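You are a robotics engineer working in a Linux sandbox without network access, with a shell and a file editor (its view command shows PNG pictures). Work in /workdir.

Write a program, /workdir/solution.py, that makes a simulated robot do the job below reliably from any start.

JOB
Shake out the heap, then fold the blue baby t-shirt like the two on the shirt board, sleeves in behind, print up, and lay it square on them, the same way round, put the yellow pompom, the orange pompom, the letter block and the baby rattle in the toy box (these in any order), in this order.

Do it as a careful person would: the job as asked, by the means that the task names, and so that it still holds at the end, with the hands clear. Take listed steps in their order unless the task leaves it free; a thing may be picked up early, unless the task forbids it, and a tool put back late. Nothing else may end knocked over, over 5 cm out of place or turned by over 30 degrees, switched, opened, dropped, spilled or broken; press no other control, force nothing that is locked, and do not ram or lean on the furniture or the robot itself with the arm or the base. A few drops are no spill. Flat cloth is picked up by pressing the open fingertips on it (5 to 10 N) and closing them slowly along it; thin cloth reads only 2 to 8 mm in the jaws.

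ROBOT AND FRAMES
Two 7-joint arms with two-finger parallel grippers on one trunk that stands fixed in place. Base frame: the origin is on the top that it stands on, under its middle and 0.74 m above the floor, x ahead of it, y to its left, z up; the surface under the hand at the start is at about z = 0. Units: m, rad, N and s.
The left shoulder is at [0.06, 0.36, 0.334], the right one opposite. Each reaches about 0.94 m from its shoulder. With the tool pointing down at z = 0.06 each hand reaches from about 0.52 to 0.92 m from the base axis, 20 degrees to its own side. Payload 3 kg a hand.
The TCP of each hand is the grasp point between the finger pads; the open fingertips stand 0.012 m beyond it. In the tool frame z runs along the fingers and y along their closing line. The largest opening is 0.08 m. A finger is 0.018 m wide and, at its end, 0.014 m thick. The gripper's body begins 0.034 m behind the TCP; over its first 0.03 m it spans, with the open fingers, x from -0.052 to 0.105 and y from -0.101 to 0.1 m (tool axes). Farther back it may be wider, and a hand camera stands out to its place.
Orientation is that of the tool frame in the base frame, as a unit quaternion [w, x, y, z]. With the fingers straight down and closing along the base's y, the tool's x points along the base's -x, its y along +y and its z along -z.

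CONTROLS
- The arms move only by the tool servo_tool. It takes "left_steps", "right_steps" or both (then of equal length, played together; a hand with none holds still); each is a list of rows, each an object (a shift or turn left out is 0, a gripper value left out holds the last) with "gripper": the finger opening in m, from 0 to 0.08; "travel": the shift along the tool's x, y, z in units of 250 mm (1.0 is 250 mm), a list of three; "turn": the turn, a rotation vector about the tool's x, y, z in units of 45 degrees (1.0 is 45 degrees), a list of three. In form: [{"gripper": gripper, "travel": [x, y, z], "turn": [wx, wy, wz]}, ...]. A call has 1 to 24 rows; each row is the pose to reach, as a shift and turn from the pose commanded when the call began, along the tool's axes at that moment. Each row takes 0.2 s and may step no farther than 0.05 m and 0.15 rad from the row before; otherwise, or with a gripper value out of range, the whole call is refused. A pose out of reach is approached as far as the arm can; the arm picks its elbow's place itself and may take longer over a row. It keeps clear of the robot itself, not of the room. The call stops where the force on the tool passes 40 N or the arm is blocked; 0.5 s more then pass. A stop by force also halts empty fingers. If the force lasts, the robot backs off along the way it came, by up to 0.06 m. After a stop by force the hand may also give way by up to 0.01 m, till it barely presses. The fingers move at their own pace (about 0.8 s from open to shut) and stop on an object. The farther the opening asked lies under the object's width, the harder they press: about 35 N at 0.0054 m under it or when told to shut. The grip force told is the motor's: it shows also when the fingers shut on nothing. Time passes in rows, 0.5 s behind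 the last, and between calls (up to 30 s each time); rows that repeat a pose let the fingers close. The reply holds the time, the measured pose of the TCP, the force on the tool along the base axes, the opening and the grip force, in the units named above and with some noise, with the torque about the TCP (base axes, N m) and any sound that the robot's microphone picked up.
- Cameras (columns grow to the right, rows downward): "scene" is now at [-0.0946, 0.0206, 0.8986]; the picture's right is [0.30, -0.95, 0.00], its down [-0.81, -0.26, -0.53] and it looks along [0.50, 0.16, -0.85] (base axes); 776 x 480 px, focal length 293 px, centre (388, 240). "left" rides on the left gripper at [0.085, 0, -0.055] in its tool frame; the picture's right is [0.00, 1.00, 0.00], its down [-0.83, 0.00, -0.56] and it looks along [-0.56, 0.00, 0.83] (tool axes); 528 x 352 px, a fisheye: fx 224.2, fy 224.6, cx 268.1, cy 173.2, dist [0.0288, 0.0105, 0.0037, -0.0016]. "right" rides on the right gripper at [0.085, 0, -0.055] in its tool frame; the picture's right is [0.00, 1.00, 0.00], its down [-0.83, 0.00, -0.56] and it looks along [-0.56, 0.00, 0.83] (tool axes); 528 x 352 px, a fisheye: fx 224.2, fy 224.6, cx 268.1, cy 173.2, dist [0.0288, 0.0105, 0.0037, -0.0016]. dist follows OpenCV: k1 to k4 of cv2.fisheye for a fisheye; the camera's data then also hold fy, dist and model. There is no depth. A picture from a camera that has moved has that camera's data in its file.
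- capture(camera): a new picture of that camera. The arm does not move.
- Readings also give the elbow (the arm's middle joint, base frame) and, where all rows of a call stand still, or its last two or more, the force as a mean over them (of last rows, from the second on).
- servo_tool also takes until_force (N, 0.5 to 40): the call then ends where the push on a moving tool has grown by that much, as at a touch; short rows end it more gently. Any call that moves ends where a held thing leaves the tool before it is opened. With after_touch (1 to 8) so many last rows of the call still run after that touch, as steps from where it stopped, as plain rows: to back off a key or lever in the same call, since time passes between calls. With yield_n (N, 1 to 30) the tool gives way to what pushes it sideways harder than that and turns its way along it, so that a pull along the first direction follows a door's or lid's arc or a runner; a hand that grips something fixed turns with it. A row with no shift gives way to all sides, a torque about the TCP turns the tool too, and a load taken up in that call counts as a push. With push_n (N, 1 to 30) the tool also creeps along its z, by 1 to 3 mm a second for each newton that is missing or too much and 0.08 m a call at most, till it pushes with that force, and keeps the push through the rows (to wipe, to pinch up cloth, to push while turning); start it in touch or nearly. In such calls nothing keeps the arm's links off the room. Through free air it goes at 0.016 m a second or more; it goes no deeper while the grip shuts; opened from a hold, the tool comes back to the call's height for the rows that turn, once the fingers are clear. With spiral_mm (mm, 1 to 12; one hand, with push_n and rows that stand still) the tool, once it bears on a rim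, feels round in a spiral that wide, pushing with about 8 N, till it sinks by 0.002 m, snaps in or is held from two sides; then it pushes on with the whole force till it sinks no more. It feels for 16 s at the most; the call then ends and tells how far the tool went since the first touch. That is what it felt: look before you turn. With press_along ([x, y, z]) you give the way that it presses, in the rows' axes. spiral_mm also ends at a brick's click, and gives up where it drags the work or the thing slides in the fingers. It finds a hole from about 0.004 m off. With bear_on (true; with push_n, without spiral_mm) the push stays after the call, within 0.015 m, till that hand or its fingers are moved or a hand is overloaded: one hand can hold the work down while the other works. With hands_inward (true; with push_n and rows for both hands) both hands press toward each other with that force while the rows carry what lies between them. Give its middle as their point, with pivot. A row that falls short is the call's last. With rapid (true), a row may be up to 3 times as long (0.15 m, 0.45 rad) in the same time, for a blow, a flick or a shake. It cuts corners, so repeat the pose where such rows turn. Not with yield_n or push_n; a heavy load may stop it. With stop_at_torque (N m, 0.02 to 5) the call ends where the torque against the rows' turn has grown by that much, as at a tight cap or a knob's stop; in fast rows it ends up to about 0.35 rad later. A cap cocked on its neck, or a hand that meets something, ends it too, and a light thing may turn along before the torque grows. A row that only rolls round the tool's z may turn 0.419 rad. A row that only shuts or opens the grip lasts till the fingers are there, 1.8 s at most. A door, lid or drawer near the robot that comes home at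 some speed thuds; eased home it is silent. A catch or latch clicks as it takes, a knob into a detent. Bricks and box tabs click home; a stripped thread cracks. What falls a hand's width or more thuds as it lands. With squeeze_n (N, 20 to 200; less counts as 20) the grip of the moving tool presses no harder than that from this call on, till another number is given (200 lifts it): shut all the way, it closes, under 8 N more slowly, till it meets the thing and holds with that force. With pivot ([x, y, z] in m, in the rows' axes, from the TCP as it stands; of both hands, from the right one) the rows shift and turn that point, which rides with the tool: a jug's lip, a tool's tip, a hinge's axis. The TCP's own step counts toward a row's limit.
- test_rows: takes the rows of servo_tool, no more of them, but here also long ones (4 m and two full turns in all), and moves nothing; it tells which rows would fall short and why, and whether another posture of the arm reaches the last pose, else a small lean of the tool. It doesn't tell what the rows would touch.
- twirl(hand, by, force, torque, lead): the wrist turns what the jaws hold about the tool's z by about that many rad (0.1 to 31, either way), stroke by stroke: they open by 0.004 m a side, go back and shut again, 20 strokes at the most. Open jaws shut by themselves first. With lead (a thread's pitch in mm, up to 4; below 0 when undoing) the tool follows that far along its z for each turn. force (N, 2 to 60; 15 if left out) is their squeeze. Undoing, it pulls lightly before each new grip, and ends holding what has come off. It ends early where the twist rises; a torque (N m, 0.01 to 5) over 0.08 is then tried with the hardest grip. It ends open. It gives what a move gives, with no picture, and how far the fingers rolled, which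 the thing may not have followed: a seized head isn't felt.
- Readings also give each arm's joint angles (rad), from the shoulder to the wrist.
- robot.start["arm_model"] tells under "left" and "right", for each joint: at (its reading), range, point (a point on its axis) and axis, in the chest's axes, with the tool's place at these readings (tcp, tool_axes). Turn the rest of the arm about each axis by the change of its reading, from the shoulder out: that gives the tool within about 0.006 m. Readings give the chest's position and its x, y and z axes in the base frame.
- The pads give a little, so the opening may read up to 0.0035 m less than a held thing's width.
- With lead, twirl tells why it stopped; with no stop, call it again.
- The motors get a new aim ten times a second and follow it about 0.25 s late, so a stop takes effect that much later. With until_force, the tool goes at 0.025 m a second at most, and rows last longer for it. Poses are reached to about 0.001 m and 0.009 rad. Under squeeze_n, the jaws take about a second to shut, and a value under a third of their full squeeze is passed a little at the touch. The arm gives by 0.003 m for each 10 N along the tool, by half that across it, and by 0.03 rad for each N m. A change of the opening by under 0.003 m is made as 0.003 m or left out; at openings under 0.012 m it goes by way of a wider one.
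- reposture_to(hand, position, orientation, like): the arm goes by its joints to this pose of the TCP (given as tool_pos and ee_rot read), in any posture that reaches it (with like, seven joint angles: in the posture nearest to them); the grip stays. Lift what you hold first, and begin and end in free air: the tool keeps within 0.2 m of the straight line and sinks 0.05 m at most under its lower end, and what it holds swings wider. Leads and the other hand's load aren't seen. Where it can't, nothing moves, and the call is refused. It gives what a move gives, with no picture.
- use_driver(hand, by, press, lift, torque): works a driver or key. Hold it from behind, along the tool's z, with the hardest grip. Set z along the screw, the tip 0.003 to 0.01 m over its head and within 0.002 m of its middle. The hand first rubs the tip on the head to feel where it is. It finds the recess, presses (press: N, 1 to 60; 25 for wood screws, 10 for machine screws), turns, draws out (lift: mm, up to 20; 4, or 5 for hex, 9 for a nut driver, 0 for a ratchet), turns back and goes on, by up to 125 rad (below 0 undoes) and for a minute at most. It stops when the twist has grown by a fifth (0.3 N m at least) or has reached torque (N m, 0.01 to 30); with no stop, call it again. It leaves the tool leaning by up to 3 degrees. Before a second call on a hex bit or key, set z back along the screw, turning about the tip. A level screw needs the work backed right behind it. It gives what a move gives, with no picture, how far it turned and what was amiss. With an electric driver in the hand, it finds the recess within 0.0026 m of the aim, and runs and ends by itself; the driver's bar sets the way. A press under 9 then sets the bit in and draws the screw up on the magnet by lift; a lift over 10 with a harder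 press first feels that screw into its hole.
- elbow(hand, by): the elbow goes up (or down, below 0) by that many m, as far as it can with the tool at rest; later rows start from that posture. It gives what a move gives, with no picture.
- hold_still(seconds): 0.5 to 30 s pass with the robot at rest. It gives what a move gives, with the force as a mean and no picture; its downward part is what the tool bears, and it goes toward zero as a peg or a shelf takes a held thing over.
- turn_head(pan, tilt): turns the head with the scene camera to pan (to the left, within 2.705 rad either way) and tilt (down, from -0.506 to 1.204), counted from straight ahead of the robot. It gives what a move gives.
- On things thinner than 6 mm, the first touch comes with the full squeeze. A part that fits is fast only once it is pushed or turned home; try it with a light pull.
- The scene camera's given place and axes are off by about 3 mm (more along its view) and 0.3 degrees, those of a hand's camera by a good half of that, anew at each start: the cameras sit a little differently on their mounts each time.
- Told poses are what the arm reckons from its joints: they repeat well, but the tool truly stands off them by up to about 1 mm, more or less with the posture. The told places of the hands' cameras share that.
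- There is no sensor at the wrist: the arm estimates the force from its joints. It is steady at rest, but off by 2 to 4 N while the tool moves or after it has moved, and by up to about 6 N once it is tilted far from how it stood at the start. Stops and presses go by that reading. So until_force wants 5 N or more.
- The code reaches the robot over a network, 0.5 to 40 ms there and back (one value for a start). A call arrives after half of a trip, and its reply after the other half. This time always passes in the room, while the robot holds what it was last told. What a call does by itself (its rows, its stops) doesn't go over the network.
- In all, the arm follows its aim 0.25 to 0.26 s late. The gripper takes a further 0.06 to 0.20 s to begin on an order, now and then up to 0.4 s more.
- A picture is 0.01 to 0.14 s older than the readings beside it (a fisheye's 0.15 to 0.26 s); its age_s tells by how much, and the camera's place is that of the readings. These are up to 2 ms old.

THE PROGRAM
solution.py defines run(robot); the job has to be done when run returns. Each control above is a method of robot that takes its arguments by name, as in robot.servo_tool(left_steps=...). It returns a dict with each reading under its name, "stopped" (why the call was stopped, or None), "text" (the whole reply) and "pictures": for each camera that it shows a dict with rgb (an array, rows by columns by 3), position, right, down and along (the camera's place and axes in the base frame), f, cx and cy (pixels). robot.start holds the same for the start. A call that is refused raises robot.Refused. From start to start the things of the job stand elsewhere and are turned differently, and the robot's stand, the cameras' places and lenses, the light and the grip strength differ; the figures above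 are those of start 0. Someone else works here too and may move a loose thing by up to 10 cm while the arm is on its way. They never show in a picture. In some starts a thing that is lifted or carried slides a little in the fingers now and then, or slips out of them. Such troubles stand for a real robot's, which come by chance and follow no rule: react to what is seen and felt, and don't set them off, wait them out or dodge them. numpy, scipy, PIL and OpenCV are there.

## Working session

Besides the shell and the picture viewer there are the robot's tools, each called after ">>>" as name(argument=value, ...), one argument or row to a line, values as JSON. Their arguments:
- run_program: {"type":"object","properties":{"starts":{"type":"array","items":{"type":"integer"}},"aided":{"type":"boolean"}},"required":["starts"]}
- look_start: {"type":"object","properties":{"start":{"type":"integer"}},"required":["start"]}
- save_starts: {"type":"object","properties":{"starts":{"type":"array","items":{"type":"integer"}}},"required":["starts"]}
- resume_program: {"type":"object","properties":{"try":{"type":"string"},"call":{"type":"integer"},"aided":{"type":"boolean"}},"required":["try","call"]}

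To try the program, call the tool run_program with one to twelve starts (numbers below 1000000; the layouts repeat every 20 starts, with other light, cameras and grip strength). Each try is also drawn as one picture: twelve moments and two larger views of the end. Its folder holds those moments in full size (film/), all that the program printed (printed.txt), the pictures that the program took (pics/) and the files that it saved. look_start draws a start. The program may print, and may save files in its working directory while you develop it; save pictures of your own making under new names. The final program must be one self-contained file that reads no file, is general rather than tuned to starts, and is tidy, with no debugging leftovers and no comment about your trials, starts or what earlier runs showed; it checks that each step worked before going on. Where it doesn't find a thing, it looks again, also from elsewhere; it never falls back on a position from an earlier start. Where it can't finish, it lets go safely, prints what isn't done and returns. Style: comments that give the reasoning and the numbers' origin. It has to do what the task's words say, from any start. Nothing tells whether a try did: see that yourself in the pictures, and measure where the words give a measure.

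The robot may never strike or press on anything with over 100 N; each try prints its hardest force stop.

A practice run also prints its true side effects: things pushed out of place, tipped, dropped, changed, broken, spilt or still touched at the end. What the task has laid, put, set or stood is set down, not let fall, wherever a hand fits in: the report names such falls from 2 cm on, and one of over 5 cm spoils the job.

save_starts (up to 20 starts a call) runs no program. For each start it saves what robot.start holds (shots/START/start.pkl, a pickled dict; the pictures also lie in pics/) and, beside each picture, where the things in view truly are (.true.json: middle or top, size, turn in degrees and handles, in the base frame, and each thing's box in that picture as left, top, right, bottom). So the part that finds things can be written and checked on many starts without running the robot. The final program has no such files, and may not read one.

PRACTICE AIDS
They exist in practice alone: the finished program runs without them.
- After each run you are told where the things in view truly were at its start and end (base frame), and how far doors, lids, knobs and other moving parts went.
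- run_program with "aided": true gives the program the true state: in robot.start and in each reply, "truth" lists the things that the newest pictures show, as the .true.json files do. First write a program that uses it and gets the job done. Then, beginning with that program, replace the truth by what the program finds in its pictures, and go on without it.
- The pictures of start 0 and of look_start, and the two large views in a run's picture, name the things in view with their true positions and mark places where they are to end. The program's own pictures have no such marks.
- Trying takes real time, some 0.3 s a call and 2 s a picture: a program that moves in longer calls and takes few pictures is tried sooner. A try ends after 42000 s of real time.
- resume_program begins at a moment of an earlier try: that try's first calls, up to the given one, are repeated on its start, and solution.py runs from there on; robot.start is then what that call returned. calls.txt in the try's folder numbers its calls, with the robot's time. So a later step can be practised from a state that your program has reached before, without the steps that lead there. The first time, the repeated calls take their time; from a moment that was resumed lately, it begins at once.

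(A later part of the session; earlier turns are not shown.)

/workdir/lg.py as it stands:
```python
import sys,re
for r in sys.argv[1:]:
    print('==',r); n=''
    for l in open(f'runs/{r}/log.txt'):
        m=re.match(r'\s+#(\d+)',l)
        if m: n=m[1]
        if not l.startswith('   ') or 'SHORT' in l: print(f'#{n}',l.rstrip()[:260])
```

>>> run_program(
  starts=[0,8,2,16,7,900],
  aided=true,
)

```text
start 0: the program ran to its end; ended at 321 s after 468 calls; force stops 0; side effects: none; picture: runs/016_start0/film.png
truly, at the start (base frame, m): blue baby t-shirt middle [0.462, -0.074, 0.03], its own corners (two of the hem, then the upper outer ends) [[0.477, -0.103, 0.001], [0.414, -0.128, 0.002], [0.385, -0.109, 0.001], [0.524, -0.022, 0.001]], the middle of its top edge [0.426, -0.087, 0.034], 22% lying open; pompom middle [0.229, 0.216, 0.028], turned 178.0 degrees; toy box top [0.472, 0.168, 0.01], turned -92.0 degrees; pompom middle [0.245, 0.13, 0.028], turned -92.0 degrees; letter block middle [0.339, 0.235, 0.024], turned -84.0 degrees; baby rattle middle [0.335, 0.131, 0.021], turned -98.0 degrees; light switch rocker middle [0.786, 0.4, 0.453], turned to 7.0 degrees (shut -7.0, open 7.0); toy box middle [0.472, 0.168, 0.031], turned -92.0 degrees; toy board middle [0.382, 0.171, 0.003], turned -92.0 degrees; sewing tub middle [0.678, 0.201, 0.035], turned -90.0 degrees
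truly, at the end (base frame, m): blue baby t-shirt middle [0.446, -0.194, 0.006], its own corners (two of the hem, then the upper outer ends) [[0.329, -0.039, 0.002], [0.577, -0.065, 0.003], [0.637, -0.238, 0.009], [0.254, -0.27, 0.001]], the middle of its top edge [0.437, -0.178, 0.003], 69% lying open; pompom middle [0.229, 0.216, 0.028], turned 178.0 degrees; toy box top [0.472, 0.168, 0.01], turned -92.0 degrees; pompom middle [0.245, 0.13, 0.028], turned -92.0 degrees; letter block middle [0.339, 0.235, 0.024], turned -84.0 degrees; baby rattle middle [0.335, 0.131, 0.021], turned -98.0 degrees; folded baby t-shirt middle [0.449, -0.544, 0.036], turned -87.0 degrees; folded baby t-shirt middle [0.456, -0.542, 0.016], turned -89.0 degrees; shirt board middle [0.453, -0.541, 0.003], turned -88.0 degrees; toy box middle [0.472, 0.168, 0.031], turned -92.0 degrees; toy board middle [0.382, 0.171, 0.003], turned -92.0 degrees; light switch rocker middle [0.786, 0.4, 0.453], turned to 7.0 degrees (shut -7.0, open 7.0); sewing tub middle [0.678, 0.201, 0.035], turned -90.0 degrees
truly, parts that move: light switch rocker turns from -7 (shut) to 7 (open) degrees: 7 at the start, 7 to 7 on the way, 7 at the end

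start 8: the program ran to its end; ended at 327 s after 348 calls; force stops 0; side effects: none; picture: runs/016_start8/film.png
truly, at the start (base frame, m): blue baby t-shirt middle [0.446, 0.015, 0.03], its own corners (two of the hem, then the upper outer ends) [[0.431, 0.043, 0.001], [0.494, 0.068, 0.002], [0.523, 0.049, 0.001], [0.384, -0.038, 0.001]], the middle of its top edge [0.482, 0.027, 0.034], 22% lying open; pompom middle [0.237, 0.314, 0.028], turned 110.0 degrees; toy box top [0.471, 0.235, 0.01], turned -93.0 degrees; pompom middle [0.244, 0.201, 0.028], turned -93.0 degrees; letter block middle [0.339, 0.304, 0.024], turned -85.0 degrees; baby rattle middle [0.334, 0.2, 0.021], turned -99.0 degrees; toy box middle [0.471, 0.235, 0.031], turned -93.0 degrees; toy board middle [0.381, 0.239, 0.003], turned -93.0 degrees; sewing tub middle [0.68, 0.274, 0.035], turned -89.0 degrees; light switch rocker middle [0.785, 0.5, 0.453], turned to 7.0 degrees (shut -7.0, open 7.0)
truly, at the end (base frame, m): blue baby t-shirt middle [0.433, -0.042, 0.02], its own corners (two of the hem, then the upper outer ends) [[0.432, 0.03, 0.002], [0.276, -0.025, 0.018], [0.467, -0.049, 0.009], [0.595, -0.036, 0.002]], the middle of its top edge [0.397, -0.037, 0.001], 34% lying open; pompom middle [0.237, 0.314, 0.028], turned 110.0 degrees; toy box top [0.476, 0.243, 0.01], turned -94.0 degrees; pompom middle [0.244, 0.201, 0.028], turned -93.0 degrees; letter block middle [0.339, 0.304, 0.024], turned -85.0 degrees; baby rattle middle [0.335, 0.203, 0.021], turned -99.0 degrees; toy box middle [0.476, 0.243, 0.031], turned -94.0 degrees; toy board middle [0.381, 0.239, 0.003], turned -93.0 degrees; folded baby t-shirt middle [0.438, -0.316, 0.036],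 turned -54.0 degrees; folded baby t-shirt middle [0.441, -0.313, 0.016], turned -55.0 degrees; shirt board middle [0.441, -0.311, 0.003], turned -55.0 degrees; sewing tub middle [0.68, 0.274, 0.035], turned -89.0 degrees
truly, parts that move: light switch rocker turns from -7 (shut) to 7 (open) degrees: 7 at the start, 7 to 7 on the way, 7 at the end

start 2: the program ran to its end; ended at 148 s after 148 calls; force stops 0; side effects: none; picture: runs/016_start2/film.png
truly, at the start (base frame, m): blue baby t-shirt middle [0.416, 0.024, 0.034], its own corners (two of the hem, then the upper outer ends) [[0.455, -0.024, 0.002], [0.44, 0.005, 0.002], [0.467, 0.103, 0.006], [0.326, -0.014, 0.001]], the middle of its top edge [0.373, 0.103, 0.007], 23% lying open; pompom middle [0.204, 0.305, 0.028], turned -90.0 degrees; toy box top [0.429, 0.255, 0.01], turned -90.0 degrees; pompom middle [0.204, 0.21, 0.028], turned -90.0 degrees; letter block middle [0.294, 0.317, 0.024], turned -82.0 degrees; baby rattle middle [0.278, 0.227, 0.021], turned 83.0 degrees; sewing tub middle [0.629, 0.28, 0.035], turned -90.0 degrees; toy board middle [0.339, 0.255, 0.003], turned -90.0 degrees; toy box middle [0.429, 0.255, 0.031], turned -90.0 degrees; light switch rocker middle [0.735, 0.5, 0.453], turned to 7.0 degrees (shut -7.0, open 7.0)
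truly, at the end (base frame, m): blue baby t-shirt middle [0.413, -0.053, 0.005], its own corners (two of the hem, then the upper outer ends) [[0.207, -0.007, 0.002], [0.383, 0.153, 0.018], [0.576, -0.007, 0.001], [0.358, -0.241, 0.018]], the middle of its top edge [0.518, -0.167, 0.002], 95% lying open; pompom middle [0.204, 0.305, 0.028], turned -90.0 degrees; pompom middle [0.204, 0.21, 0.028], turned -90.0 degrees; letter block middle [0.294, 0.317, 0.024], turned -82.0 degrees; baby rattle middle [0.278, 0.227, 0.021], turned 83.0 degrees; toy box middle [0.429, 0.255, 0.031], turned -90.0 degrees; toy board middle [0.339, 0.255, 0.003], turned -90.0 degrees; sewing tub middle [0.629, 0.28, 0.035], turned -90.0 degrees; folded baby t-shirt middle [0.387, -0.342, 0.036], turned -85.0 degrees; folded baby t-shirt middle [0.394, -0.339, 0.016], turned -87.0 degrees; shirt board middle [0.391, -0.34, 0.003], turned -86.0 degrees
truly, parts that move: light switch rocker turns from -7 (shut) to 7 (open) degrees: 7 at the start, 7 to 7 on the way, 7 at the end

start 16: the program ran to its end; ended at 276 s after 191 calls; force stops 0; side effects: none; picture: runs/016_start16/film.png
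truly, at the start (base frame, m): blue baby t-shirt middle [0.446, -0.035, 0.03], its own corners (two of the hem, then the upper outer ends) [[0.431, -0.007, 0.001], [0.494, 0.018, 0.002], [0.523, -0.001, 0.001], [0.384, -0.088, 0.002]], the middle of its top edge [0.482, -0.023, 0.034], 22% lying open; pompom middle [0.254, 0.255, 0.028], turned -90.0 degrees; toy box top [0.479, 0.205, 0.01], turned -90.0 degrees; pompom middle [0.254, 0.16, 0.028], turned -90.0 degrees; letter block middle [0.334, 0.256, 0.024], turned -36.0 degrees; baby rattle middle [0.344, 0.163, 0.021], turned -96.0 degrees; toy box middle [0.479, 0.205, 0.031], turned -90.0 degrees; toy board middle [0.389, 0.205, 0.003], turned -90.0 degrees; light switch rocker middle [0.785, 0.45, 0.453], turned to 7.0 degrees (shut -7.0, open 7.0); sewing tub middle [0.679, 0.23, 0.035], turned -90.0 degrees
truly, at the end (base frame, m): blue baby t-shirt middle [0.345, -0.421, 0.061], its own corners (two of the hem, then the upper outer ends) [[0.384, -0.444, 0.036], [0.381, -0.472, 0.069], [0.333, -0.442, 0.061], [0.39, -0.396, 0.028]], the middle of its top edge [0.414, -0.466, 0.038], 24% lying open; pompom middle [0.254, 0.255, 0.028], turned -90.0 degrees; toy box top [0.479, 0.205, 0.01], turned -90.0 degrees; pompom middle [0.254, 0.16, 0.028], turned -90.0 degrees; letter block middle [0.334, 0.256, 0.024], turned -36.0 degrees; baby rattle middle [0.344, 0.163, 0.021], turned -96.0 degrees; folded baby t-shirt middle [0.34, -0.429, 0.04], turned -118.0 degrees; shirt board middle [0.348, -0.43, 0.003], turned -117.0 degrees; folded baby t-shirt middle [0.279, -0.389, 0.036], turned -115.0 degrees; toy board middle [0.389, 0.205, 0.003], turned -90.0 degrees; toy box middle [0.479, 0.205,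 0.031], turned -90.0 degrees; sewing tub middle [0.679, 0.23, 0.035], turned -90.0 degrees; light switch rocker middle [0.785, 0.45, 0.453], turned to 7.0 degrees (shut -7.0, open 7.0)
truly, parts that move: light switch rocker turns from -7 (shut) to 7 (open) degrees: 7 at the start, 7 to 7 on the way, 7 at the end

start 7: the program ran to its end; ended at 312 s after 332 calls; force stops 0; side effects: none; picture: runs/016_start7/film.png
truly, at the start (base frame, m): blue baby t-shirt middle [0.442, -0.083, 0.034], its own corners (two of the hem, then the upper outer ends) [[0.403, -0.036, 0.002], [0.418, -0.065, 0.002], [0.391, -0.162, 0.006], [0.533, -0.045, 0.001]], the middle of its top edge [0.485, -0.163, 0.007], 23% lying open; pompom middle [0.222, 0.211, 0.028], turned 117.0 degrees; toy box top [0.465, 0.165, 0.01], turned -89.0 degrees; pompom middle [0.25, 0.101, 0.028], turned -31.0 degrees; letter block middle [0.328, 0.225, 0.024], turned -81.0 degrees; baby rattle middle [0.327, 0.104, 0.021], turned -112.0 degrees; light switch rocker middle [0.785, 0.4, 0.453], turned to 7.0 degrees (shut -7.0, open 7.0); sewing tub middle [0.676, 0.156, 0.035], turned -90.0 degrees; toy box middle [0.465, 0.165, 0.031], turned -89.0 degrees; toy board middle [0.375, 0.164, 0.003], turned -89.0 degrees; door lever middle [0.822, 0.762, 0.281], turned to -0.0 degrees (shut 0.0, open 40.0)
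truly, at the end (base frame, m): blue baby t-shirt middle [0.413, -0.203, 0.006], its own corners (two of the hem, then the upper outer ends) [[0.266, -0.062, 0.009], [0.528, -0.04, 0.007], [0.595, -0.273, 0.013], [0.234, -0.268, 0.002]], the middle of its top edge [0.43, -0.184, 0.006], 69% lying open; pompom middle [0.222, 0.211, 0.028], turned 117.0 degrees; toy box top [0.465, 0.165, 0.01], turned -89.0 degrees; pompom middle [0.25, 0.101, 0.028], turned -31.0 degrees; letter block middle [0.328, 0.225, 0.024], turned -81.0 degrees; baby rattle middle [0.327, 0.104, 0.021], turned -112.0 degrees; folded baby t-shirt middle [0.493, -0.438, 0.036], turned -57.0 degrees; folded baby t-shirt middle [0.495, -0.433, 0.016], turned -59.0 degrees; shirt board middle [0.494, -0.43, 0.003], turned -59.0 degrees; toy box middle [0.465, 0.165, 0.031], turned -89.0 degrees; toy board middle [0.375, 0.164, 0.003], turned -89.0 degrees; light switch rocker middle [0.785, 0.4, 0.453], turned to 7.0 degrees (shut -7.0, open 7.0)
truly, parts that move: light switch rocker turns from -7 (shut) to 7 (open) degrees: 7 at the start, 7 to 7 on the way, 7 at the end; door lever turns from 0 (shut) to 40 (open) degrees: -0 at the start, -0 to -0 on the way, -0 at the end

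start 900: the program ran to its end; ended at 377 s after 1459 calls; force stops 0; side effects: none; picture: runs/016_start900/film.png
truly, at the start (base frame, m): blue baby t-shirt middle [0.462, -0.074, 0.03], its own corners (two of the hem, then the upper outer ends) [[0.477, -0.103, 0.001], [0.414, -0.128, 0.002], [0.385, -0.109, 0.001], [0.524, -0.021, 0.001]], the middle of its top edge [0.426, -0.087, 0.034], 22% lying open; pompom middle [0.229, 0.216, 0.028], turned 178.0 degrees; toy box top [0.472, 0.169, 0.01], turned -92.0 degrees; pompom middle [0.245, 0.131, 0.028], turned -92.0 degrees; letter block middle [0.339, 0.235, 0.024], turned -84.0 degrees; baby rattle middle [0.335, 0.131, 0.021], turned -98.0 degrees; toy box middle [0.472, 0.169, 0.031], turned -92.0 degrees; sewing tub middle [0.678, 0.202, 0.035], turned -90.0 degrees; toy board middle [0.382, 0.171, 0.003], turned -92.0 degrees
truly, at the end (base frame, m): blue baby t-shirt middle [0.462, -0.074, 0.03], its own corners (two of the hem, then the upper outer ends) [[0.477, -0.103, 0.001], [0.414, -0.128, 0.002], [0.385, -0.109, 0.001], [0.524, -0.021, 0.001]], the middle of its top edge [0.426, -0.087, 0.034], 22% lying open; pompom middle [0.229, 0.216, 0.028], turned 178.0 degrees; toy box top [0.472, 0.169, 0.01], turned -92.0 degrees; pompom middle [0.245, 0.131, 0.028], turned -92.0 degrees; letter block middle [0.339, 0.235, 0.024], turned -84.0 degrees; baby rattle middle [0.335, 0.131, 0.021], turned -98.0 degrees; folded baby t-shirt middle [0.449, -0.544, 0.036], turned -87.0 degrees; folded baby t-shirt middle [0.457, -0.542, 0.016], turned -89.0 degrees; shirt board middle [0.453, -0.541, 0.003], turned -88.0 degrees; toy box middle [0.472, 0.169, 0.031], turned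 -92.0 degrees; toy board middle [0.382, 0.171, 0.003], turned -92.0 degrees; sewing tub middle [0.678, 0.202, 0.035], turned -90.0 degrees
```

```bash
cd /workdir; python3 lg.py 016_start0 016_start8 016_start2 016_start16 016_start7 016_start900 | cut -c1-210
```

```text
== 016_start0
#4 box [0.472 0.164] 0.0 pile [ 0.445 -0.542] 0.028247082900209275 lane -0.1459193727029251
#7 open_out: area 0.0209 shown 0.16 flat False up False holds [] cost 0.359 at [ 0.566 -0.141] 111.0
#44 stretch to [ 0.38  -0.206] 20.0 way -124.0 cost 0.007
#53 open_out: area 0.0606 shown 0.49 flat False up False holds [1] cost 0.146 at [ 0.367 -0.232] 21.0
#53 lay_out 1 flips [False, True] from [ 0.367 -0.232] 21.0 to [ 0.5   -0.176] 30.0 cost 0.012 spares 3 crossing [21. 30.]
#70 open_out: area 0.0909 shown 0.77 flat True up False holds [0, 1, 2, 3] cost 0.14 at [ 0.476 -0.168] 31.0
#131 lay_out 0 flips [np.False_] from [ 0.476 -0.168] 31.0 to [ 0.4   -0.216] 20.0 cost 0.096 spares 3 crossing [31. 20.]
#153    #153 [1758s t=144.3] 7 l:[0.204,-0.166,0.074] Fz-0 w39.5 e0.58 r:[0.28,-0.381,0.074] Fz-0 w40.3 e0.61 stopped in row 7 (left hand): the arm was blocked (arm near the other arm); the commanded pose is no
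#159 open_out: area 0.0861 shown 0.72 flat True up False holds [0, 1] cost 0.131 at [ 0.399 -0.228] 14.0
#177 no way for hold 0 0
#177 lay_out 1 flips [False, True] from [ 0.399 -0.228] 14.0 to [ 0.5   -0.176] 30.0 cost 0.012 spares 3 crossing [14. 30.]
#195 open_out: area 0.0867 shown 0.71 flat True up False holds [0, 1] cost 0.173 at [ 0.487 -0.193] 27.0
#254 lay_out 0 flips [np.False_] from [ 0.487 -0.193] 27.0 to [ 0.4   -0.216] 20.0 cost 0.096 spares 3 crossing [27. 20.]
#280 open_out: area 0.0875 shown 0.72 flat True up False holds [0, 1, 2] cost 0.125 at [ 0.394 -0.226] 18.0
#417 no way for hold 0 12
#417 lay_out 1 flips [False, True] from [ 0.394 -0.226] 18.0 to [ 0.5   -0.176] 30.0 cost 0.012 spares 3 crossing [18. 30.]
#434 open_out: area 0.0878 shown 0.72 flat True up False holds [0, 1, 3] cost 0.163 at [ 0.486 -0.184] 29.0
#459 stretch to [ 0.44  -0.206] 50.0 way -94.0 cost 0.015
#465 FAILED Traceback (most recent call last):
#465   File "solution.py", line 1624, in run
#465   File "solution.py", line 1176, in open_out
#465 <run_path>.GiveUp: the shirt could not be laid out flat
#465 
== 016_start8
#4 box [0.469 0.244] -0.03490658503988659 pile [ 0.445 -0.314] 0.5351257793172794 lane -0.02583707183495257
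#7 open_out: area 0.0206 shown 0.13 flat False up False holds [] cost 0.313 at [0.343 0.008] 168.0
#44 stretch to [ 0.44  -0.126] 40.0 way -104.0 cost 0.008
#53 open_out: area 0.039 shown 0.3 flat False up False holds [] cost 0.196 at [ 0.425 -0.231] 219.0
#73 stretch to [0.48  0.015] 290.0 way 74.0 cost 0.015
#82 open_out: area 0.0418 shown 0.27 flat False up True holds [0] cost 0.414 at [0.466 0.087] 124.0
#194 lay_out 0 flips [np.False_] from [0.472 0.102] 118.0 to [ 0.4   -0.045] 260.0 cost 0.088 spares 0 crossing [-62.  80.]
#211 open_out: area 0.0858 shown 0.61 flat False up True holds [0, 1, 2, 3] cost 0.11 at [ 0.371 -0.037] 335.0
#211 lay_out 1 flips [False, True] from [ 0.371 -0.037] 335.0 to [ 0.36  -0.056] 190.0 cost 0.021 spares 3 crossing [-25.  10.]
#228 open_out: area 0.0849 shown 0.54 flat False up False holds [0, 1, 2, 3] cost 0.142 at [ 0.366 -0.056] 189.0
#235 lay_out 0 flips [np.False_] from [ 0.366 -0.056] 189.0 to [ 0.4   -0.065] 240.0 cost 0.096 spares 3 crossing [ 9. 60.]
#253    #253 [3093s t=235.2] 24 l:[0.198,-0.199,0.429] Fz-1 w4.3 e0.61 r:[0.381,-0.322,0.428] Fz1 w3.0 e0.64  SHORT
#261 open_out: area 0.0772 shown 0.43 flat False up False holds [0, 1, 2] cost 0.067 at [ 0.383 -0.058] 235.0
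#261 lay_out 1 flips [False, True] from [ 0.383 -0.058] 235.0 to [ 0.36  -0.056] 190.0 cost 0.022 spares 3 crossing [55. 10.]
#279 open_out: area 0.0831 shown 0.66 flat True up False holds [0, 1, 3] cost 0.144 at [ 0.348 -0.072] 190.0
#326 lay_out 0 flips [np.False_] from [ 0.348 -0.072] 190.0 to [ 0.4   -0.045] 260.0 cost 0.089 spares 1 crossing [10. 80.]
#338    #338 [3789s t=307.6] 24 l:[0.314,-0.137,0.426] Fz1 w2.7 e0.64 r:[0.496,-0.265,0.428] Fz-1 w3.3 e0.66  SHORT
#338 SETBACK the left hand did not get where it was sent: None
#345 FAILED Traceback (most recent call last):
#345   File "solution.py", line 1624, in run
#345   File "solution.py", line 1176, in open_out
#345 <run_path>.GiveUp: the shirt could not be laid out flat
#345 
== 016_start2
#4 box [0.427 0.253] 0.0 pile [ 0.385 -0.339] 0.06875406986917376 lane -0.02722996221798596
#4 HIGH RISE
#7 open_out: area 0.0245 shown 0.17 flat False up False holds [] cost 0.235 at [ 0.484 -0.06 ] 178.0
#44 stretch to [ 0.4   -0.158] 40.0 way -104.0 cost 0.009
#53 open_out: area 0.0613 shown 0.5 flat False up True holds [1, 3] cost 0.422 at [ 0.404 -0.178] 116.0
#53 lay_out 1 flips [False, True] from [ 0.404 -0.178] 116.0 to [ 0.5   -0.097] 0.0 cost 0.018 spares 3 crossing [-64.   0.]
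#70 open_out: area 0.0866 shown 0.56 flat True up False holds [0, 1, 2, 3] cost 0.158 at [ 0.49  -0.094] 4.0
#127 lay_out 0 flips [np.False_] from [ 0.49  -0.094] 4.0 to [ 0.4   -0.057] 310.0 cost 0.088 spares 0 crossing [  4. -50.]
#140 SETBACK servo_tool was refused: row 9 steps farther than a row can; nothing moved
#142 FAILED ^
#142   File "solution.py", line 548, in park
#142   File "solution.py", line 526, in play
#142   File "solution.py", line 1580, in _logged
#142   File "solution.py", line 463, in call
#142 <run_path>.Setback: servo_tool was refused: row 9 steps farther than a row can; nothing moved
#142 
#144 put_down servo_tool was refused: row 9 steps farther than a row can; nothing moved
== 016_start16
#4 box [0.478 0.206] 0.03490658503988659 pile [ 0.345 -0.424] -0.4612762185077237 lane -0.14395477534797696
#4 HIGH RISE
#7 open_out: area 0.0204 shown 0.12 flat False up False holds [] cost 0.181 at [ 0.349 -0.043] 216.0
#44 stretch to [ 0.38  -0.164] 30.0 way -114.0 cost 0.006
#53 open_out: area 0.0593 shown 0.46 flat False up True holds [1, 3] cost 0.248 at [ 0.36  -0.194] 111.0
#53 lay_out 1 flips [False, True] from [ 0.376 -0.194] 113.0 to [ 0.54  -0.134] 0.0 cost 0.017 spares 3 crossing [-67.   0.]
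#72 open_out: area 0.0855 shown 0.52 flat False up False holds [0, 1, 2, 3] cost 0.168 at [ 0.528 -0.128] 357.0
#81 lay_out 0 flips [np.False_] from [ 0.528 -0.128] 357.0 to [ 0.44  -0.164] 70.0 cost 0.05 spares 3 crossing [-3. 70.]
#97    #97 [1819s t=148.3] 7 l:[0.278,-0.282,0.097] Fz-1 w39.5 e0.53 r:[0.487,-0.36,0.109] Fz-1 w39.8 e0.64  SHORT
#101 open_out: area 0.0852 shown 0.71 flat True up False holds [0, 1] cost 0.058 at [ 0.43  -0.155] 71.0
#101 STAGE sides
#107 fold leans [-0.34, 0.24]
#121 side 1 edges [0.068 0.069 0.068 0.066 0.065] length [-0.003  0.331]
#121 fold leans [-0.12, 0.0]
#135 side -1 edges [0.068 0.073 0.074 0.075 0.079] length [-0.003  0.332]
#135 STAGE across
#135 strip -0.002796419255363756 0.33211736909363326 -0.07835178924050921 0.06347108980579268
#135 fold leans [-0.24, -0.34]
#151 STAGE pile
#155 bundle [ 0.394 -0.272] 248.1 sides [0.173 0.144] fill 0.91 duck [-0.029  0.   ] 660
#155 tow cost 0.012 radius 0.12 run 0.06 facings [518. 475. 432. 389. 355. 310. 265. 243.]
#181 bundle [ 0.325 -0.429] 347.3 sides [0.161 0.153] fill 0.85 duck [-0.026  0.013] 644
#181 on pile [-0.019 -0.009] 14.4 miss 0.049
#187 bundle [ 0.352 -0.43 ] 328.7 sides [0.175 0.144] fill 0.84 duck [-0.033  0.006] 585
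#187 on pile [0.005 0.003] -4.2 miss 0.015
== 016_start7
#4 box [0.461 0.165] 0.0 pile [ 0.478 -0.454] 0.6381955011779392 lane -0.14454741104315935
#7 open_out: area 0.0203 shown 0.16 flat False up False holds [] cost 0.329 at [ 0.545 -0.023] 4.0
#44 stretch to [ 0.4   -0.205] 30.0 way -114.0 cost 0.01
#53 open_out: area 0.0473 shown 0.28 flat False up True holds [0] cost 0.356 at [ 0.416 -0.26 ] 297.0
#105 lay_out 0 flips [np.True_] from [ 0.411 -0.262] 297.0 to [ 0.46  -0.194] 240.0 cost 0.089 spares 1 crossing [-63.  60.]
#126 open_out: area 0.0753 shown 0.45 flat False up True holds [0, 1, 3] cost 0.076 at [ 0.464 -0.18 ] 238.0
#126 lay_out 1 flips [False, True] from [ 0.449 -0.163] 244.0 to [ 0.46  -0.145] 50.0 cost 0.032 spares 3 crossing [64. 50.]
#132    #132 [1798s t=141.8] 3 l:[0.299,-0.236,0.057] Fz0 w40.0 e0.53 r:[0.462,-0.324,0.045] Fz-0 w39.6 e0.61  SHORT
#136    #136 [1920s t=148.3] 13 l:[0.312,-0.223,0.023] Fz-0 w2.9 e0.52 r:[0.473,-0.308,0.039] Fz-2 w3.8 e0.61 stopped in row 2 (right hand): the arm was blocked; the commanded pose is now the measured one SHORT
#136 SETBACK the left hand did not get where it was sent: stopped in row 2 (right hand): the arm was blocked; the commanded pose is now the measured one
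#140    #140 [1966s t=151.1] 5 l:[0.31,-0.222,0.042] Fz-1 w40.0 e0.53 stopped in row 2 (right hand): the arm was blocked (arm near the other arm); the commanded pose is now the mea SHORT
#148 open_out: area 0.0757 shown 0.44 flat False up True holds [0, 1, 3] cost 0.084 at [ 0.461 -0.181] 240.0
#148 no way for hold 0 0
#148 lay_out 3 flips [False, True] from [ 0.408 -0.15 ] 86.0 to [ 0.44  -0.175] 40.0 cost 0.017 spares 3 crossing [-25. -70.]
#163    #163 [2401s t=190.4] 7 l:[0.611,-0.285,0.022] Fz4 w16.4 e0.27 r:[0.398,-0.371,0.022] Fz-1 w17.8 e0.61  SHORT
#166 open_out: area 0.0808 shown 0.57 flat False up True holds [0, 1, 2, 3] cost 0.341 at [ 0.434 -0.236] 205.0
#175 lay_out 0 flips [np.True_] from [ 0.434 -0.236] 205.0 to [ 0.4   -0.175] 20.0 cost 0.101 spares 3 crossing [25. 20.]
#195 open_out: area 0.0701 shown 0.28 flat False up False holds [0] cost 0.136 at [ 0.344 -0.2  ] 173.0
#287 lay_out 0 flips [np.False_] from [ 0.333 -0.216] 182.0 to [ 0.4   -0.174] 200.0 cost 0.099 spares 0 crossing [ 2. 20.]
#293 SETBACK a hand did not get down to the cloth
#300 open_out: area 0.0699 shown 0.32 flat False up False holds [0, 2] cost 0.156 at [ 0.369 -0.198] 166.0
#303 no way for hold 2 0
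#323 stretch to [ 0.42  -0.205] 50.0 way -94.0 cost 0.017
#329 FAILED Traceback (most recent call last):
#329   File "solution.py", line 1624, in run
#329   File "solution.py", line 1176, in open_out
#329 <run_path>.GiveUp: the shirt could not be laid out flat
#329 
== 016_start900
#2 8 | 260:84 90:90 270:92 240:95* 110:98 280:101 250:108* 230:109* | 30:72** 171
#2 2 | 20:78 30:80* 40:86* 300:86 280:88* 290:88 310:89 50:96 | 240:73* 230:84* 100:88 270:88 90:89 250:97 260:97* 280:101* 198
#2 7 | 320:86 310:90 80:96 70:98 340:100 50:101 20:102* 300:103 | 220:73x 210:76x 240:83* 230:87* 260:93* 200:95 250:96* 90:97x 174
#2 10 | 70:38* 60:48* 20:54* 50:55** | 230:48* 240:49** 142
#2 16 | 230:45** | 70:48** 69
#2 17 | 330:78* 0:87 80:89 340:93 310:95x 320:96 20:101* 350:101 | 250:70* 260:74 240:79 230:82 220:90 270:92 90:100 200:104 166
#2 18 | 250:59* 240:62* 230:62* 260:78 220:92x 210:94 90:97x 270:99x | 70:71 80:80 350:88 0:89 340:92 320:95 20:101* 50:101 139
#2 4 | 220:87x 260:91* 240:96x 90:100* 270:101 230:106 280:110 110:111* | 310:80 320:81* 340:92 40:96* 300:96 280:97x 80:99 20:99** 202
#2 5 | 240:78* 250:79 210:86 260:86 90:93 230:96x 200:97 270:99 | 80:86 310:95 60:101 70:102 50:102 320:104 90:105 0:107x 136
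#2 13 | 40:53* 300:60 60:62* 20:63** | 230:53** 116
#2 15 | 220:41** | 70:43** 76
#2 1 | 320:74 310:81 80:83 340:87 20:96** | 220:66* 230:68* 240:70* 250:77* 260:86 90:86* 270:97 80:102x 189
#2 12 | 330:31** | 220:25** 65
#2 14 | 220:48x 240:52** | 70:65* 60:67** 120
#2 19 | 70:59* 320:61 310:69 80:70 40:76* 0:77** | 220:48** 115
#2 11 | 80:78 0:87 320:91 350:98 20:101** | 250:66* 240:73* 230:80* 260:80 210:82 220:91x 270:95 90:100 219
#2 9 | 80:71* 70:71 320:72* 0:78* 340:81 350:87 310:90 330:91 | 230:49** 108
#2 6 | 80:71* 70:71 320:72* 0:78* 340:81 350:87 310:90 330:92 | 230:49** 115
#2 3 | 70:59* 320:61* 330:67* 80:68** | 230:43** 166
#2 0 | 70:64 330:69* 320:70* 80:71* 340:74** | 230:46** 119
```

```bash
cd /workdir; cat sh2.py; ls runs/016_start16/pics | grep png | tr '\n' ' '; sed -n '/STAGE across/,$p' runs/016_start16/log.txt | grep -v truth | cut -c1-150
```

```text
# merged top views: sh2.py out run:n+n,n ...   (centred on the shirt)
import glob,sys,os
for f in sorted(glob.glob('src/[1-2]*.py')): exec(open(f).read())
import common as C
ims=[]; Z=float(os.environ.get('Z',0.006)); R=int(os.environ.get('R',120)); K=float(os.environ.get('K',1.6))
for a in sys.argv[2:]:
    r,ns=a.split(':')
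    for n in ns.split(','):
        ps=[C.load_pic(glob.glob(f'runs/{r}/pics/{int(k):03d}_*.png')[0]) for k in n.split('+')]
        v=TopView(ps,Z); b=v.shirt(); c=b.centre if b else ps[0]['position'][:2]
        x0,x1,y0,y1=c[0]-R*CELL,c[0]+R*CELL,c[1]-R*CELL,c[1]+R*CELL; res=CELL/K
        o=[C.ortho(p,x0,x1,y0,y1,Z,res) for p in ps]; im=o[0]
        if len(o)>1:
            X,Y=np.meshgrid(np.arange(x1,x0,-res),np.arange(y1,y0,-res),indexing='ij'); d=[]
            for p in ps:
                uv=C.project(p,np.dstack([X,Y,np.full_like(X,Z)])); d.append(np.hypot(X-p['position'][0],Y-p['position'][1])+10*((uv[...,1]>0.62*p['rgb'].shape[0])|(uv[...,1]<0)))
            im=np.where((d[0]<d[1])[...,None],o[0],o[1])
        im=C.grid(im,x1,y1,res); cv2.putText(im,f"{r[1:].replace('_start','s')} {n}",(45,im.shape[0]-6),0,0.5,(255,255,0),1); ims.append(im)
C.save(sys.argv[1],C.tile(ims,int(os.environ.get('N',4))))
000_left.png 000_right.png 000_scene.png 004_scene.png 007_scene.png 009_left.png 012_left.png 028_scene.png 031_right.png 042_scene.png 045_left.png 065_scene.png 070_left.png 071_right.png 089_scene.png 103_left.png 104_right.png 122_scene.png 127_left.png 128_right.png 131_left.png 132_right.png 143_left.png 144_right.png 147_left.png 148_right.png 158_left.png 159_right.png 163_left.png 164_right.png 170_left.png 171_right.png 180_right.png 182_right.png 185_right.png 192_right.png 193_left.png 195_right.png 196_left.png 198_right.png 199_left.png 202_right.png 203_left.png 205_right.png 206_left.png 210_right.png 217_right.png 221_scene.png STAGE across
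strip -0.002796419255363756 0.33211736909363326 -0.07835178924050921 0.06347108980579268
fold leans [-0.24, -0.34]
   #137 [2261s t=196.1] 14 l:[0.402,0.008,0.14] Fz-1 w39.5 e0.63 r:[0.578,-0.054,0.139] Fz0 w39.8 e0.52  
   #138 pic left
   #139 pic right
   #140 [2269s t=197.5] 3 l:[0.424,0.005,0.045] Fz0 w39.5 e0.58 r:[0.545,-0.049,0.045] Fz-0 w39.8 e0.49  
   #141 [2294s t=199.5] 5 until_force l:[0.43,0.002,0.018] Fz1 w39.5 e0.56 r:[0.536,-0.046,0.019] Fz2 w39.8 e0.47 stopped in row 5 (right hand): the f
   #142 [2343s t=201.9] 7 push_n l:[0.426,-0.017,0.017] Fz7 w5.2 e0.56 r:[0.529,-0.063,0.018] Fz8 w4.4 e0.48  
   #143 [2357s t=202.6] 1 l:[0.426,-0.017,0.017] Fz5 w4.9 e0.56 r:[0.529,-0.064,0.018] Fz5 w4.2 e0.48  
   #144 [2436s t=206.3] 16 l:[0.326,-0.304,0.034] Fz0 w2.3 e0.47 r:[0.439,-0.33,0.035] Fz1 w3.9 e0.57  
   #145 pic left
   #146 pic right
   #147 [2463s t=207.3] 1 l:[0.326,-0.304,0.033] Fz0 w16.4 e0.47 r:[0.439,-0.33,0.035] Fz1 w17.9 e0.57  
   #148 [2501s t=209.1] 6 l:[0.326,-0.303,0.124] Fz-2 w40.3 e0.52 r:[0.435,-0.34,0.125] Fz-1 w39.8 e0.63  
   #150 [2512s t=213.4] 19 l:[0.379,0.359,0.299] Fz-2 w40.3 e0.63 r:[0.42,-0.521,0.3] Fz-1 w39.8 e0.60  
   #151 [2524s t=218.1] reposture_to hand position orientation like l:[0.379,0.36,0.299] Fz-1 w40.3 e0.63 r:[0.42,-0.52,0.3] Fz0 w39.8 e0.66  
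STAGE pile
   #152 [2528s t=220.0] 7 r:[0.394,-0.434,0.33] Fz0 w39.8 e0.66  
   #153 pic right
   #154 [2539s t=223.3] 7 r:[0.445,-0.234,0.271] Fz-0 w39.8 e0.66  
   #155 pic right
bundle [ 0.394 -0.272] 248.1 sides [0.173 0.144] fill 0.91 duck [-0.029  0.   ] 660
tow cost 0.012 radius 0.12 run 0.06 facings [518. 475. 432. 389. 355. 310. 265. 243.]
   #157 [2552s t=228.2] 21 r:[0.425,-0.194,0.14] Fz2 w39.8 e0.65  
   #158 pic right
   #159 [2561s t=229.3] 3 r:[0.422,-0.197,0.045] Fz1 w39.8 e0.62  
   #160 [2604s t=231.2] 4 until_force r:[0.424,-0.197,0.02] Fz4 w39.8 e0.60 stopped in row 4 (right hand): the force on the tool changed by as much as
   #161 [2667s t=233.7] 7 push_n r:[0.417,-0.213,0.019] Fz8 w4.4 e0.60  
   #162 [2687s t=234.4] 1 r:[0.416,-0.214,0.02] Fz3 w4.4 e0.60  
   #163 [2761s t=237.6] 13 r:[0.589,-0.233,0.038] Fz0 w4.2 e0.57  
   #164 pic right
   #165 pic left
   #166 [2841s t=241.5] 13 r:[0.654,-0.408,0.04] Fz1 w4.2 e0.54  
   #167 pic right
   #168 pic left
   #169 [2907s t=244.9] 14 r:[0.488,-0.533,0.094] Fz-1 w4.2 e0.62  
   #170 pic right
   #171 pic left
   #172 [2985s t=248.0] 13 r:[0.329,-0.421,0.095] Fz-1 w4.2 e0.66  
   #173 pic right
   #174 pic left
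   #175 [3019s t=249.1] 3 r:[0.289,-0.4,0.09] Fz-0 w4.2 e0.66  
   #176 pic right
   #177 pic left
   #178 [3039s t=250.1] 1 r:[0.289,-0.4,0.09] Fz0 w18.2 e0.66  
   #179 [3086s t=252.5] 7 r:[0.262,-0.387,0.18] Fz-0 w40.3 e0.64  
   #180 [3128s t=256.2] 16 r:[0.395,-0.442,0.316] Fz-0 w40.3 e0.63  
   #181 pic right
bundle [ 0.325 -0.429] 347.3 sides [0.161 0.153] fill 0.85 duck [-0.026  0.013] 644
on pile [-0.019 -0.009] 14.4 miss 0.049
   #182 [3143s t=262.1] 16 r:[0.326,-0.429,0.098] Fz1 w80.1 e0.61  
   #183 [3193s t=264.3] 4 until_force r:[0.326,-0.429,0.067] Fz3 w80.1 e0.62 stopped in row 4 (right hand): the force on the tool changed by as much a
   #184 [3223s t=265.6] 4 r:[0.345,-0.43,0.068] Fz1 w80.1 e0.61  
   #185 [3244s t=267.5] 3 r:[0.346,-0.431,0.158] Fz-1 w80.1 e0.58  
   #186 [3250s t=270.6] 13 r:[0.394,-0.442,0.315] Fz-1 w40.0 e0.54  
   #187 pic right
bundle [ 0.352 -0.43 ] 328.7 sides [0.175 0.144] fill 0.84 duck [-0.033  0.006] 585
on pile [0.005 0.003] -4.2 miss 0.015
   #189 [3257s t=273.3] 7 l:[0.38,0.36,0.3] Fz-1 w40.3 e0.63 r:[0.421,-0.52,0.301] Fz0 w40.0 e0.58  
   #190 [3262s t=275.9] reposture_to hand position orientation like l:[0.38,0.36,0.3] Fz-1 w40.3 e0.63 r:[0.42,-0.52,0.3] Fz1 w40.0 e0.66  
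   #191 pic scene
```

View /workdir/runs/016_start16/film.png

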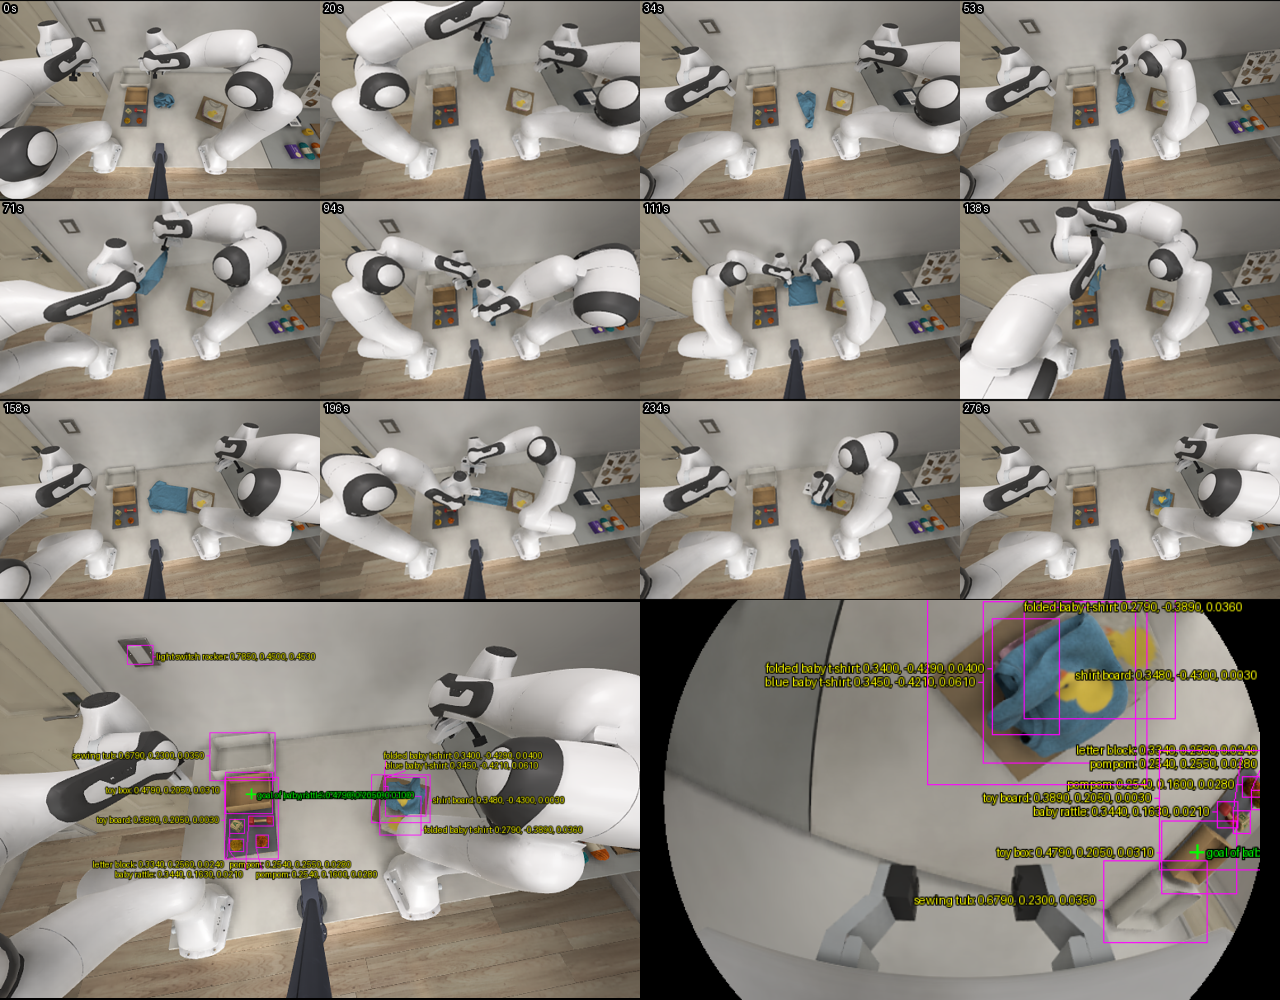

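```bash
cd /workdir; python3 - <<'E'
import cv2,glob,numpy as np
ims=[]
for n in (170,171,182,192,195,198,202,205,210,217,199,206):
    f=glob.glob(f'runs/016_start16/pics/{n:03d}_*.png')[0]; im=cv2.imread(f); im=cv2.resize(im,(480,320)); cv2.putText(im,f[-13:-4],(5,18),0,0.6,(0,255,255),2); ims.append(im)
cv2.imwrite('pics/a.png',np.vstack([np.hstack(ims[i:i+3]) for i in range(0,12,3)]))
E
```

```text
(no output)
```

View /workdir/pics/a.png

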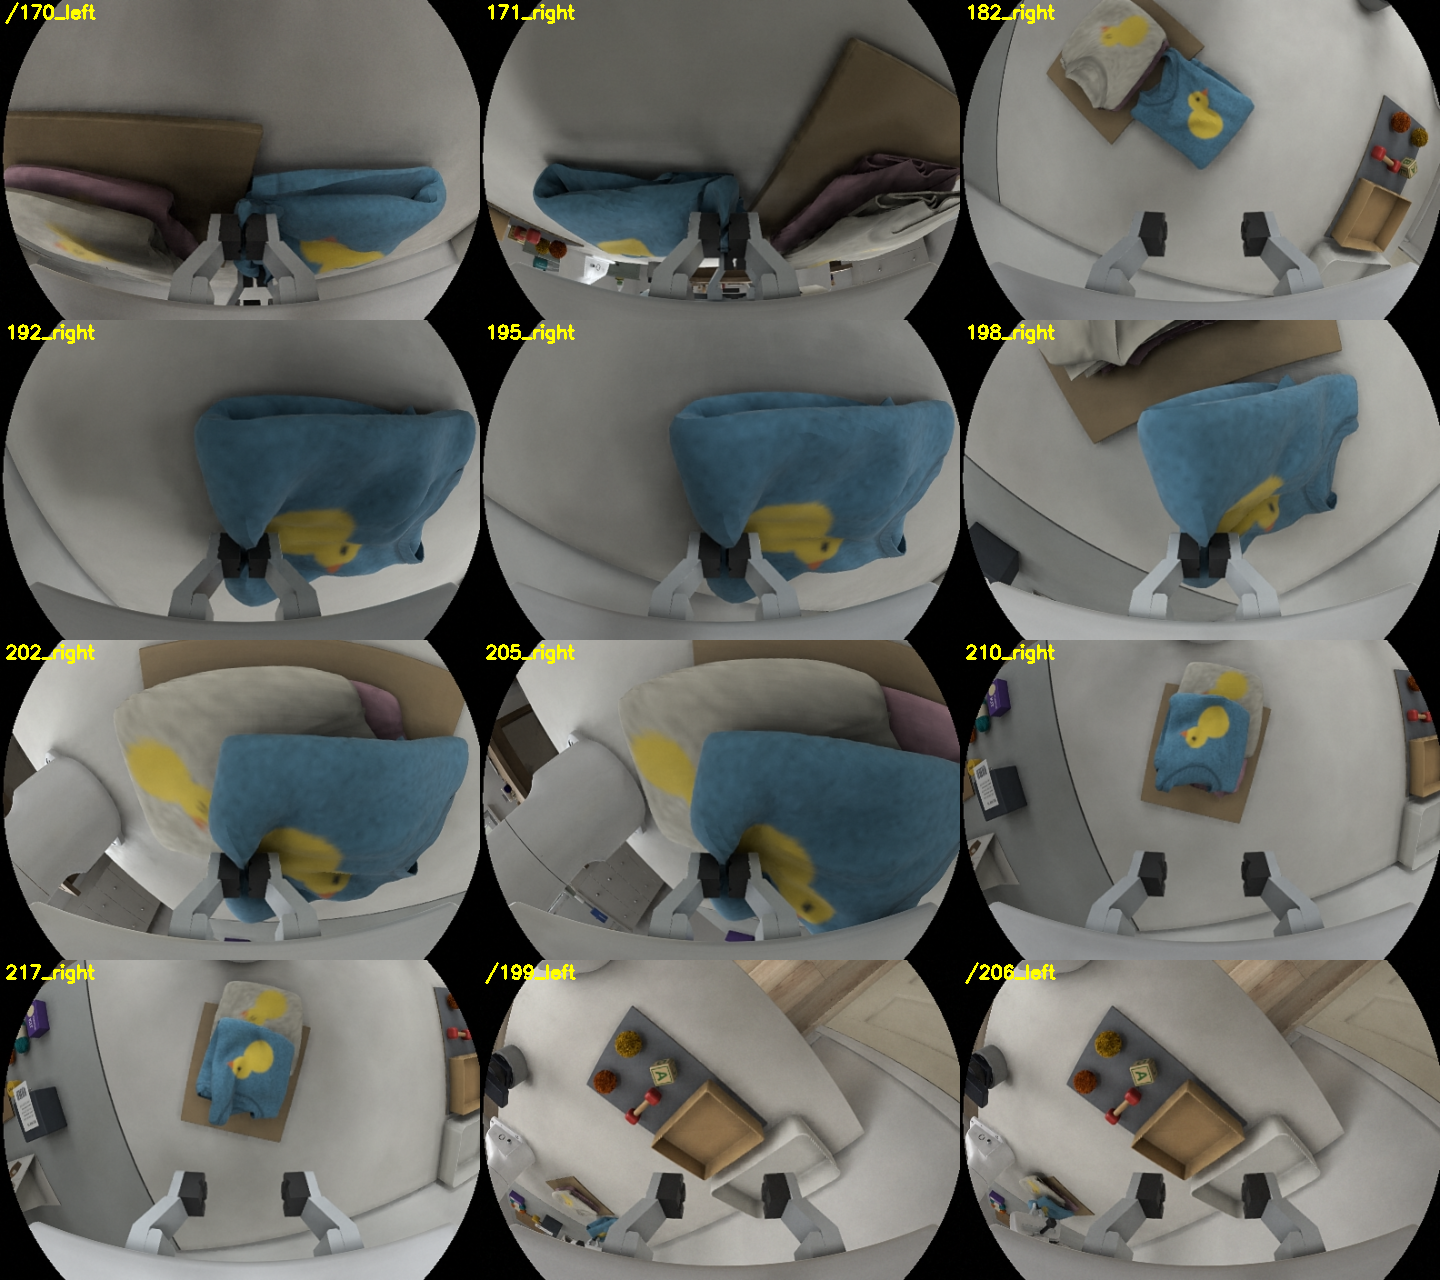

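```bash
cd /workdir; for s in 0 3 9; do ls runs/014_start$s/pics | grep png | tail -9 | tr '\n' ' '; echo; done; ls runs/014_start0; python3 - <<'E'
import cv2,glob,numpy as np
rows=[]
for s in (0,3,9):
    fs=sorted(glob.glob(f'runs/014_start{s}/pics/*_right.png'))[-4:]
    ims=[]
    for f in fs:
        im=cv2.imread(f); im=cv2.resize(im,(420,280)); cv2.putText(im,f[5:16]+f[-14:-4],(5,18),0,0.6,(0,255,255),2); ims.append(im)
    rows.append(np.hstack(ims))
cv2.imwrite('pics/a.png',np.vstack(rows))
E
```

```text
174_right.png 182_scene.png 183_right.png 184_left.png 186_scene.png 187_right.png 191_right.png 193_right.png 197_scene.png 
118_left.png 119_right.png 137_scene.png 140_right.png 149_scene.png 152_left.png 169_scene.png 173_left.png 174_right.png 
179_right.png 187_scene.png 188_right.png 189_left.png 191_scene.png 192_right.png 196_right.png 198_right.png 201_scene.png 
calls.txt
film
film.png
log.txt
pics
printed.txt
solution.py
```

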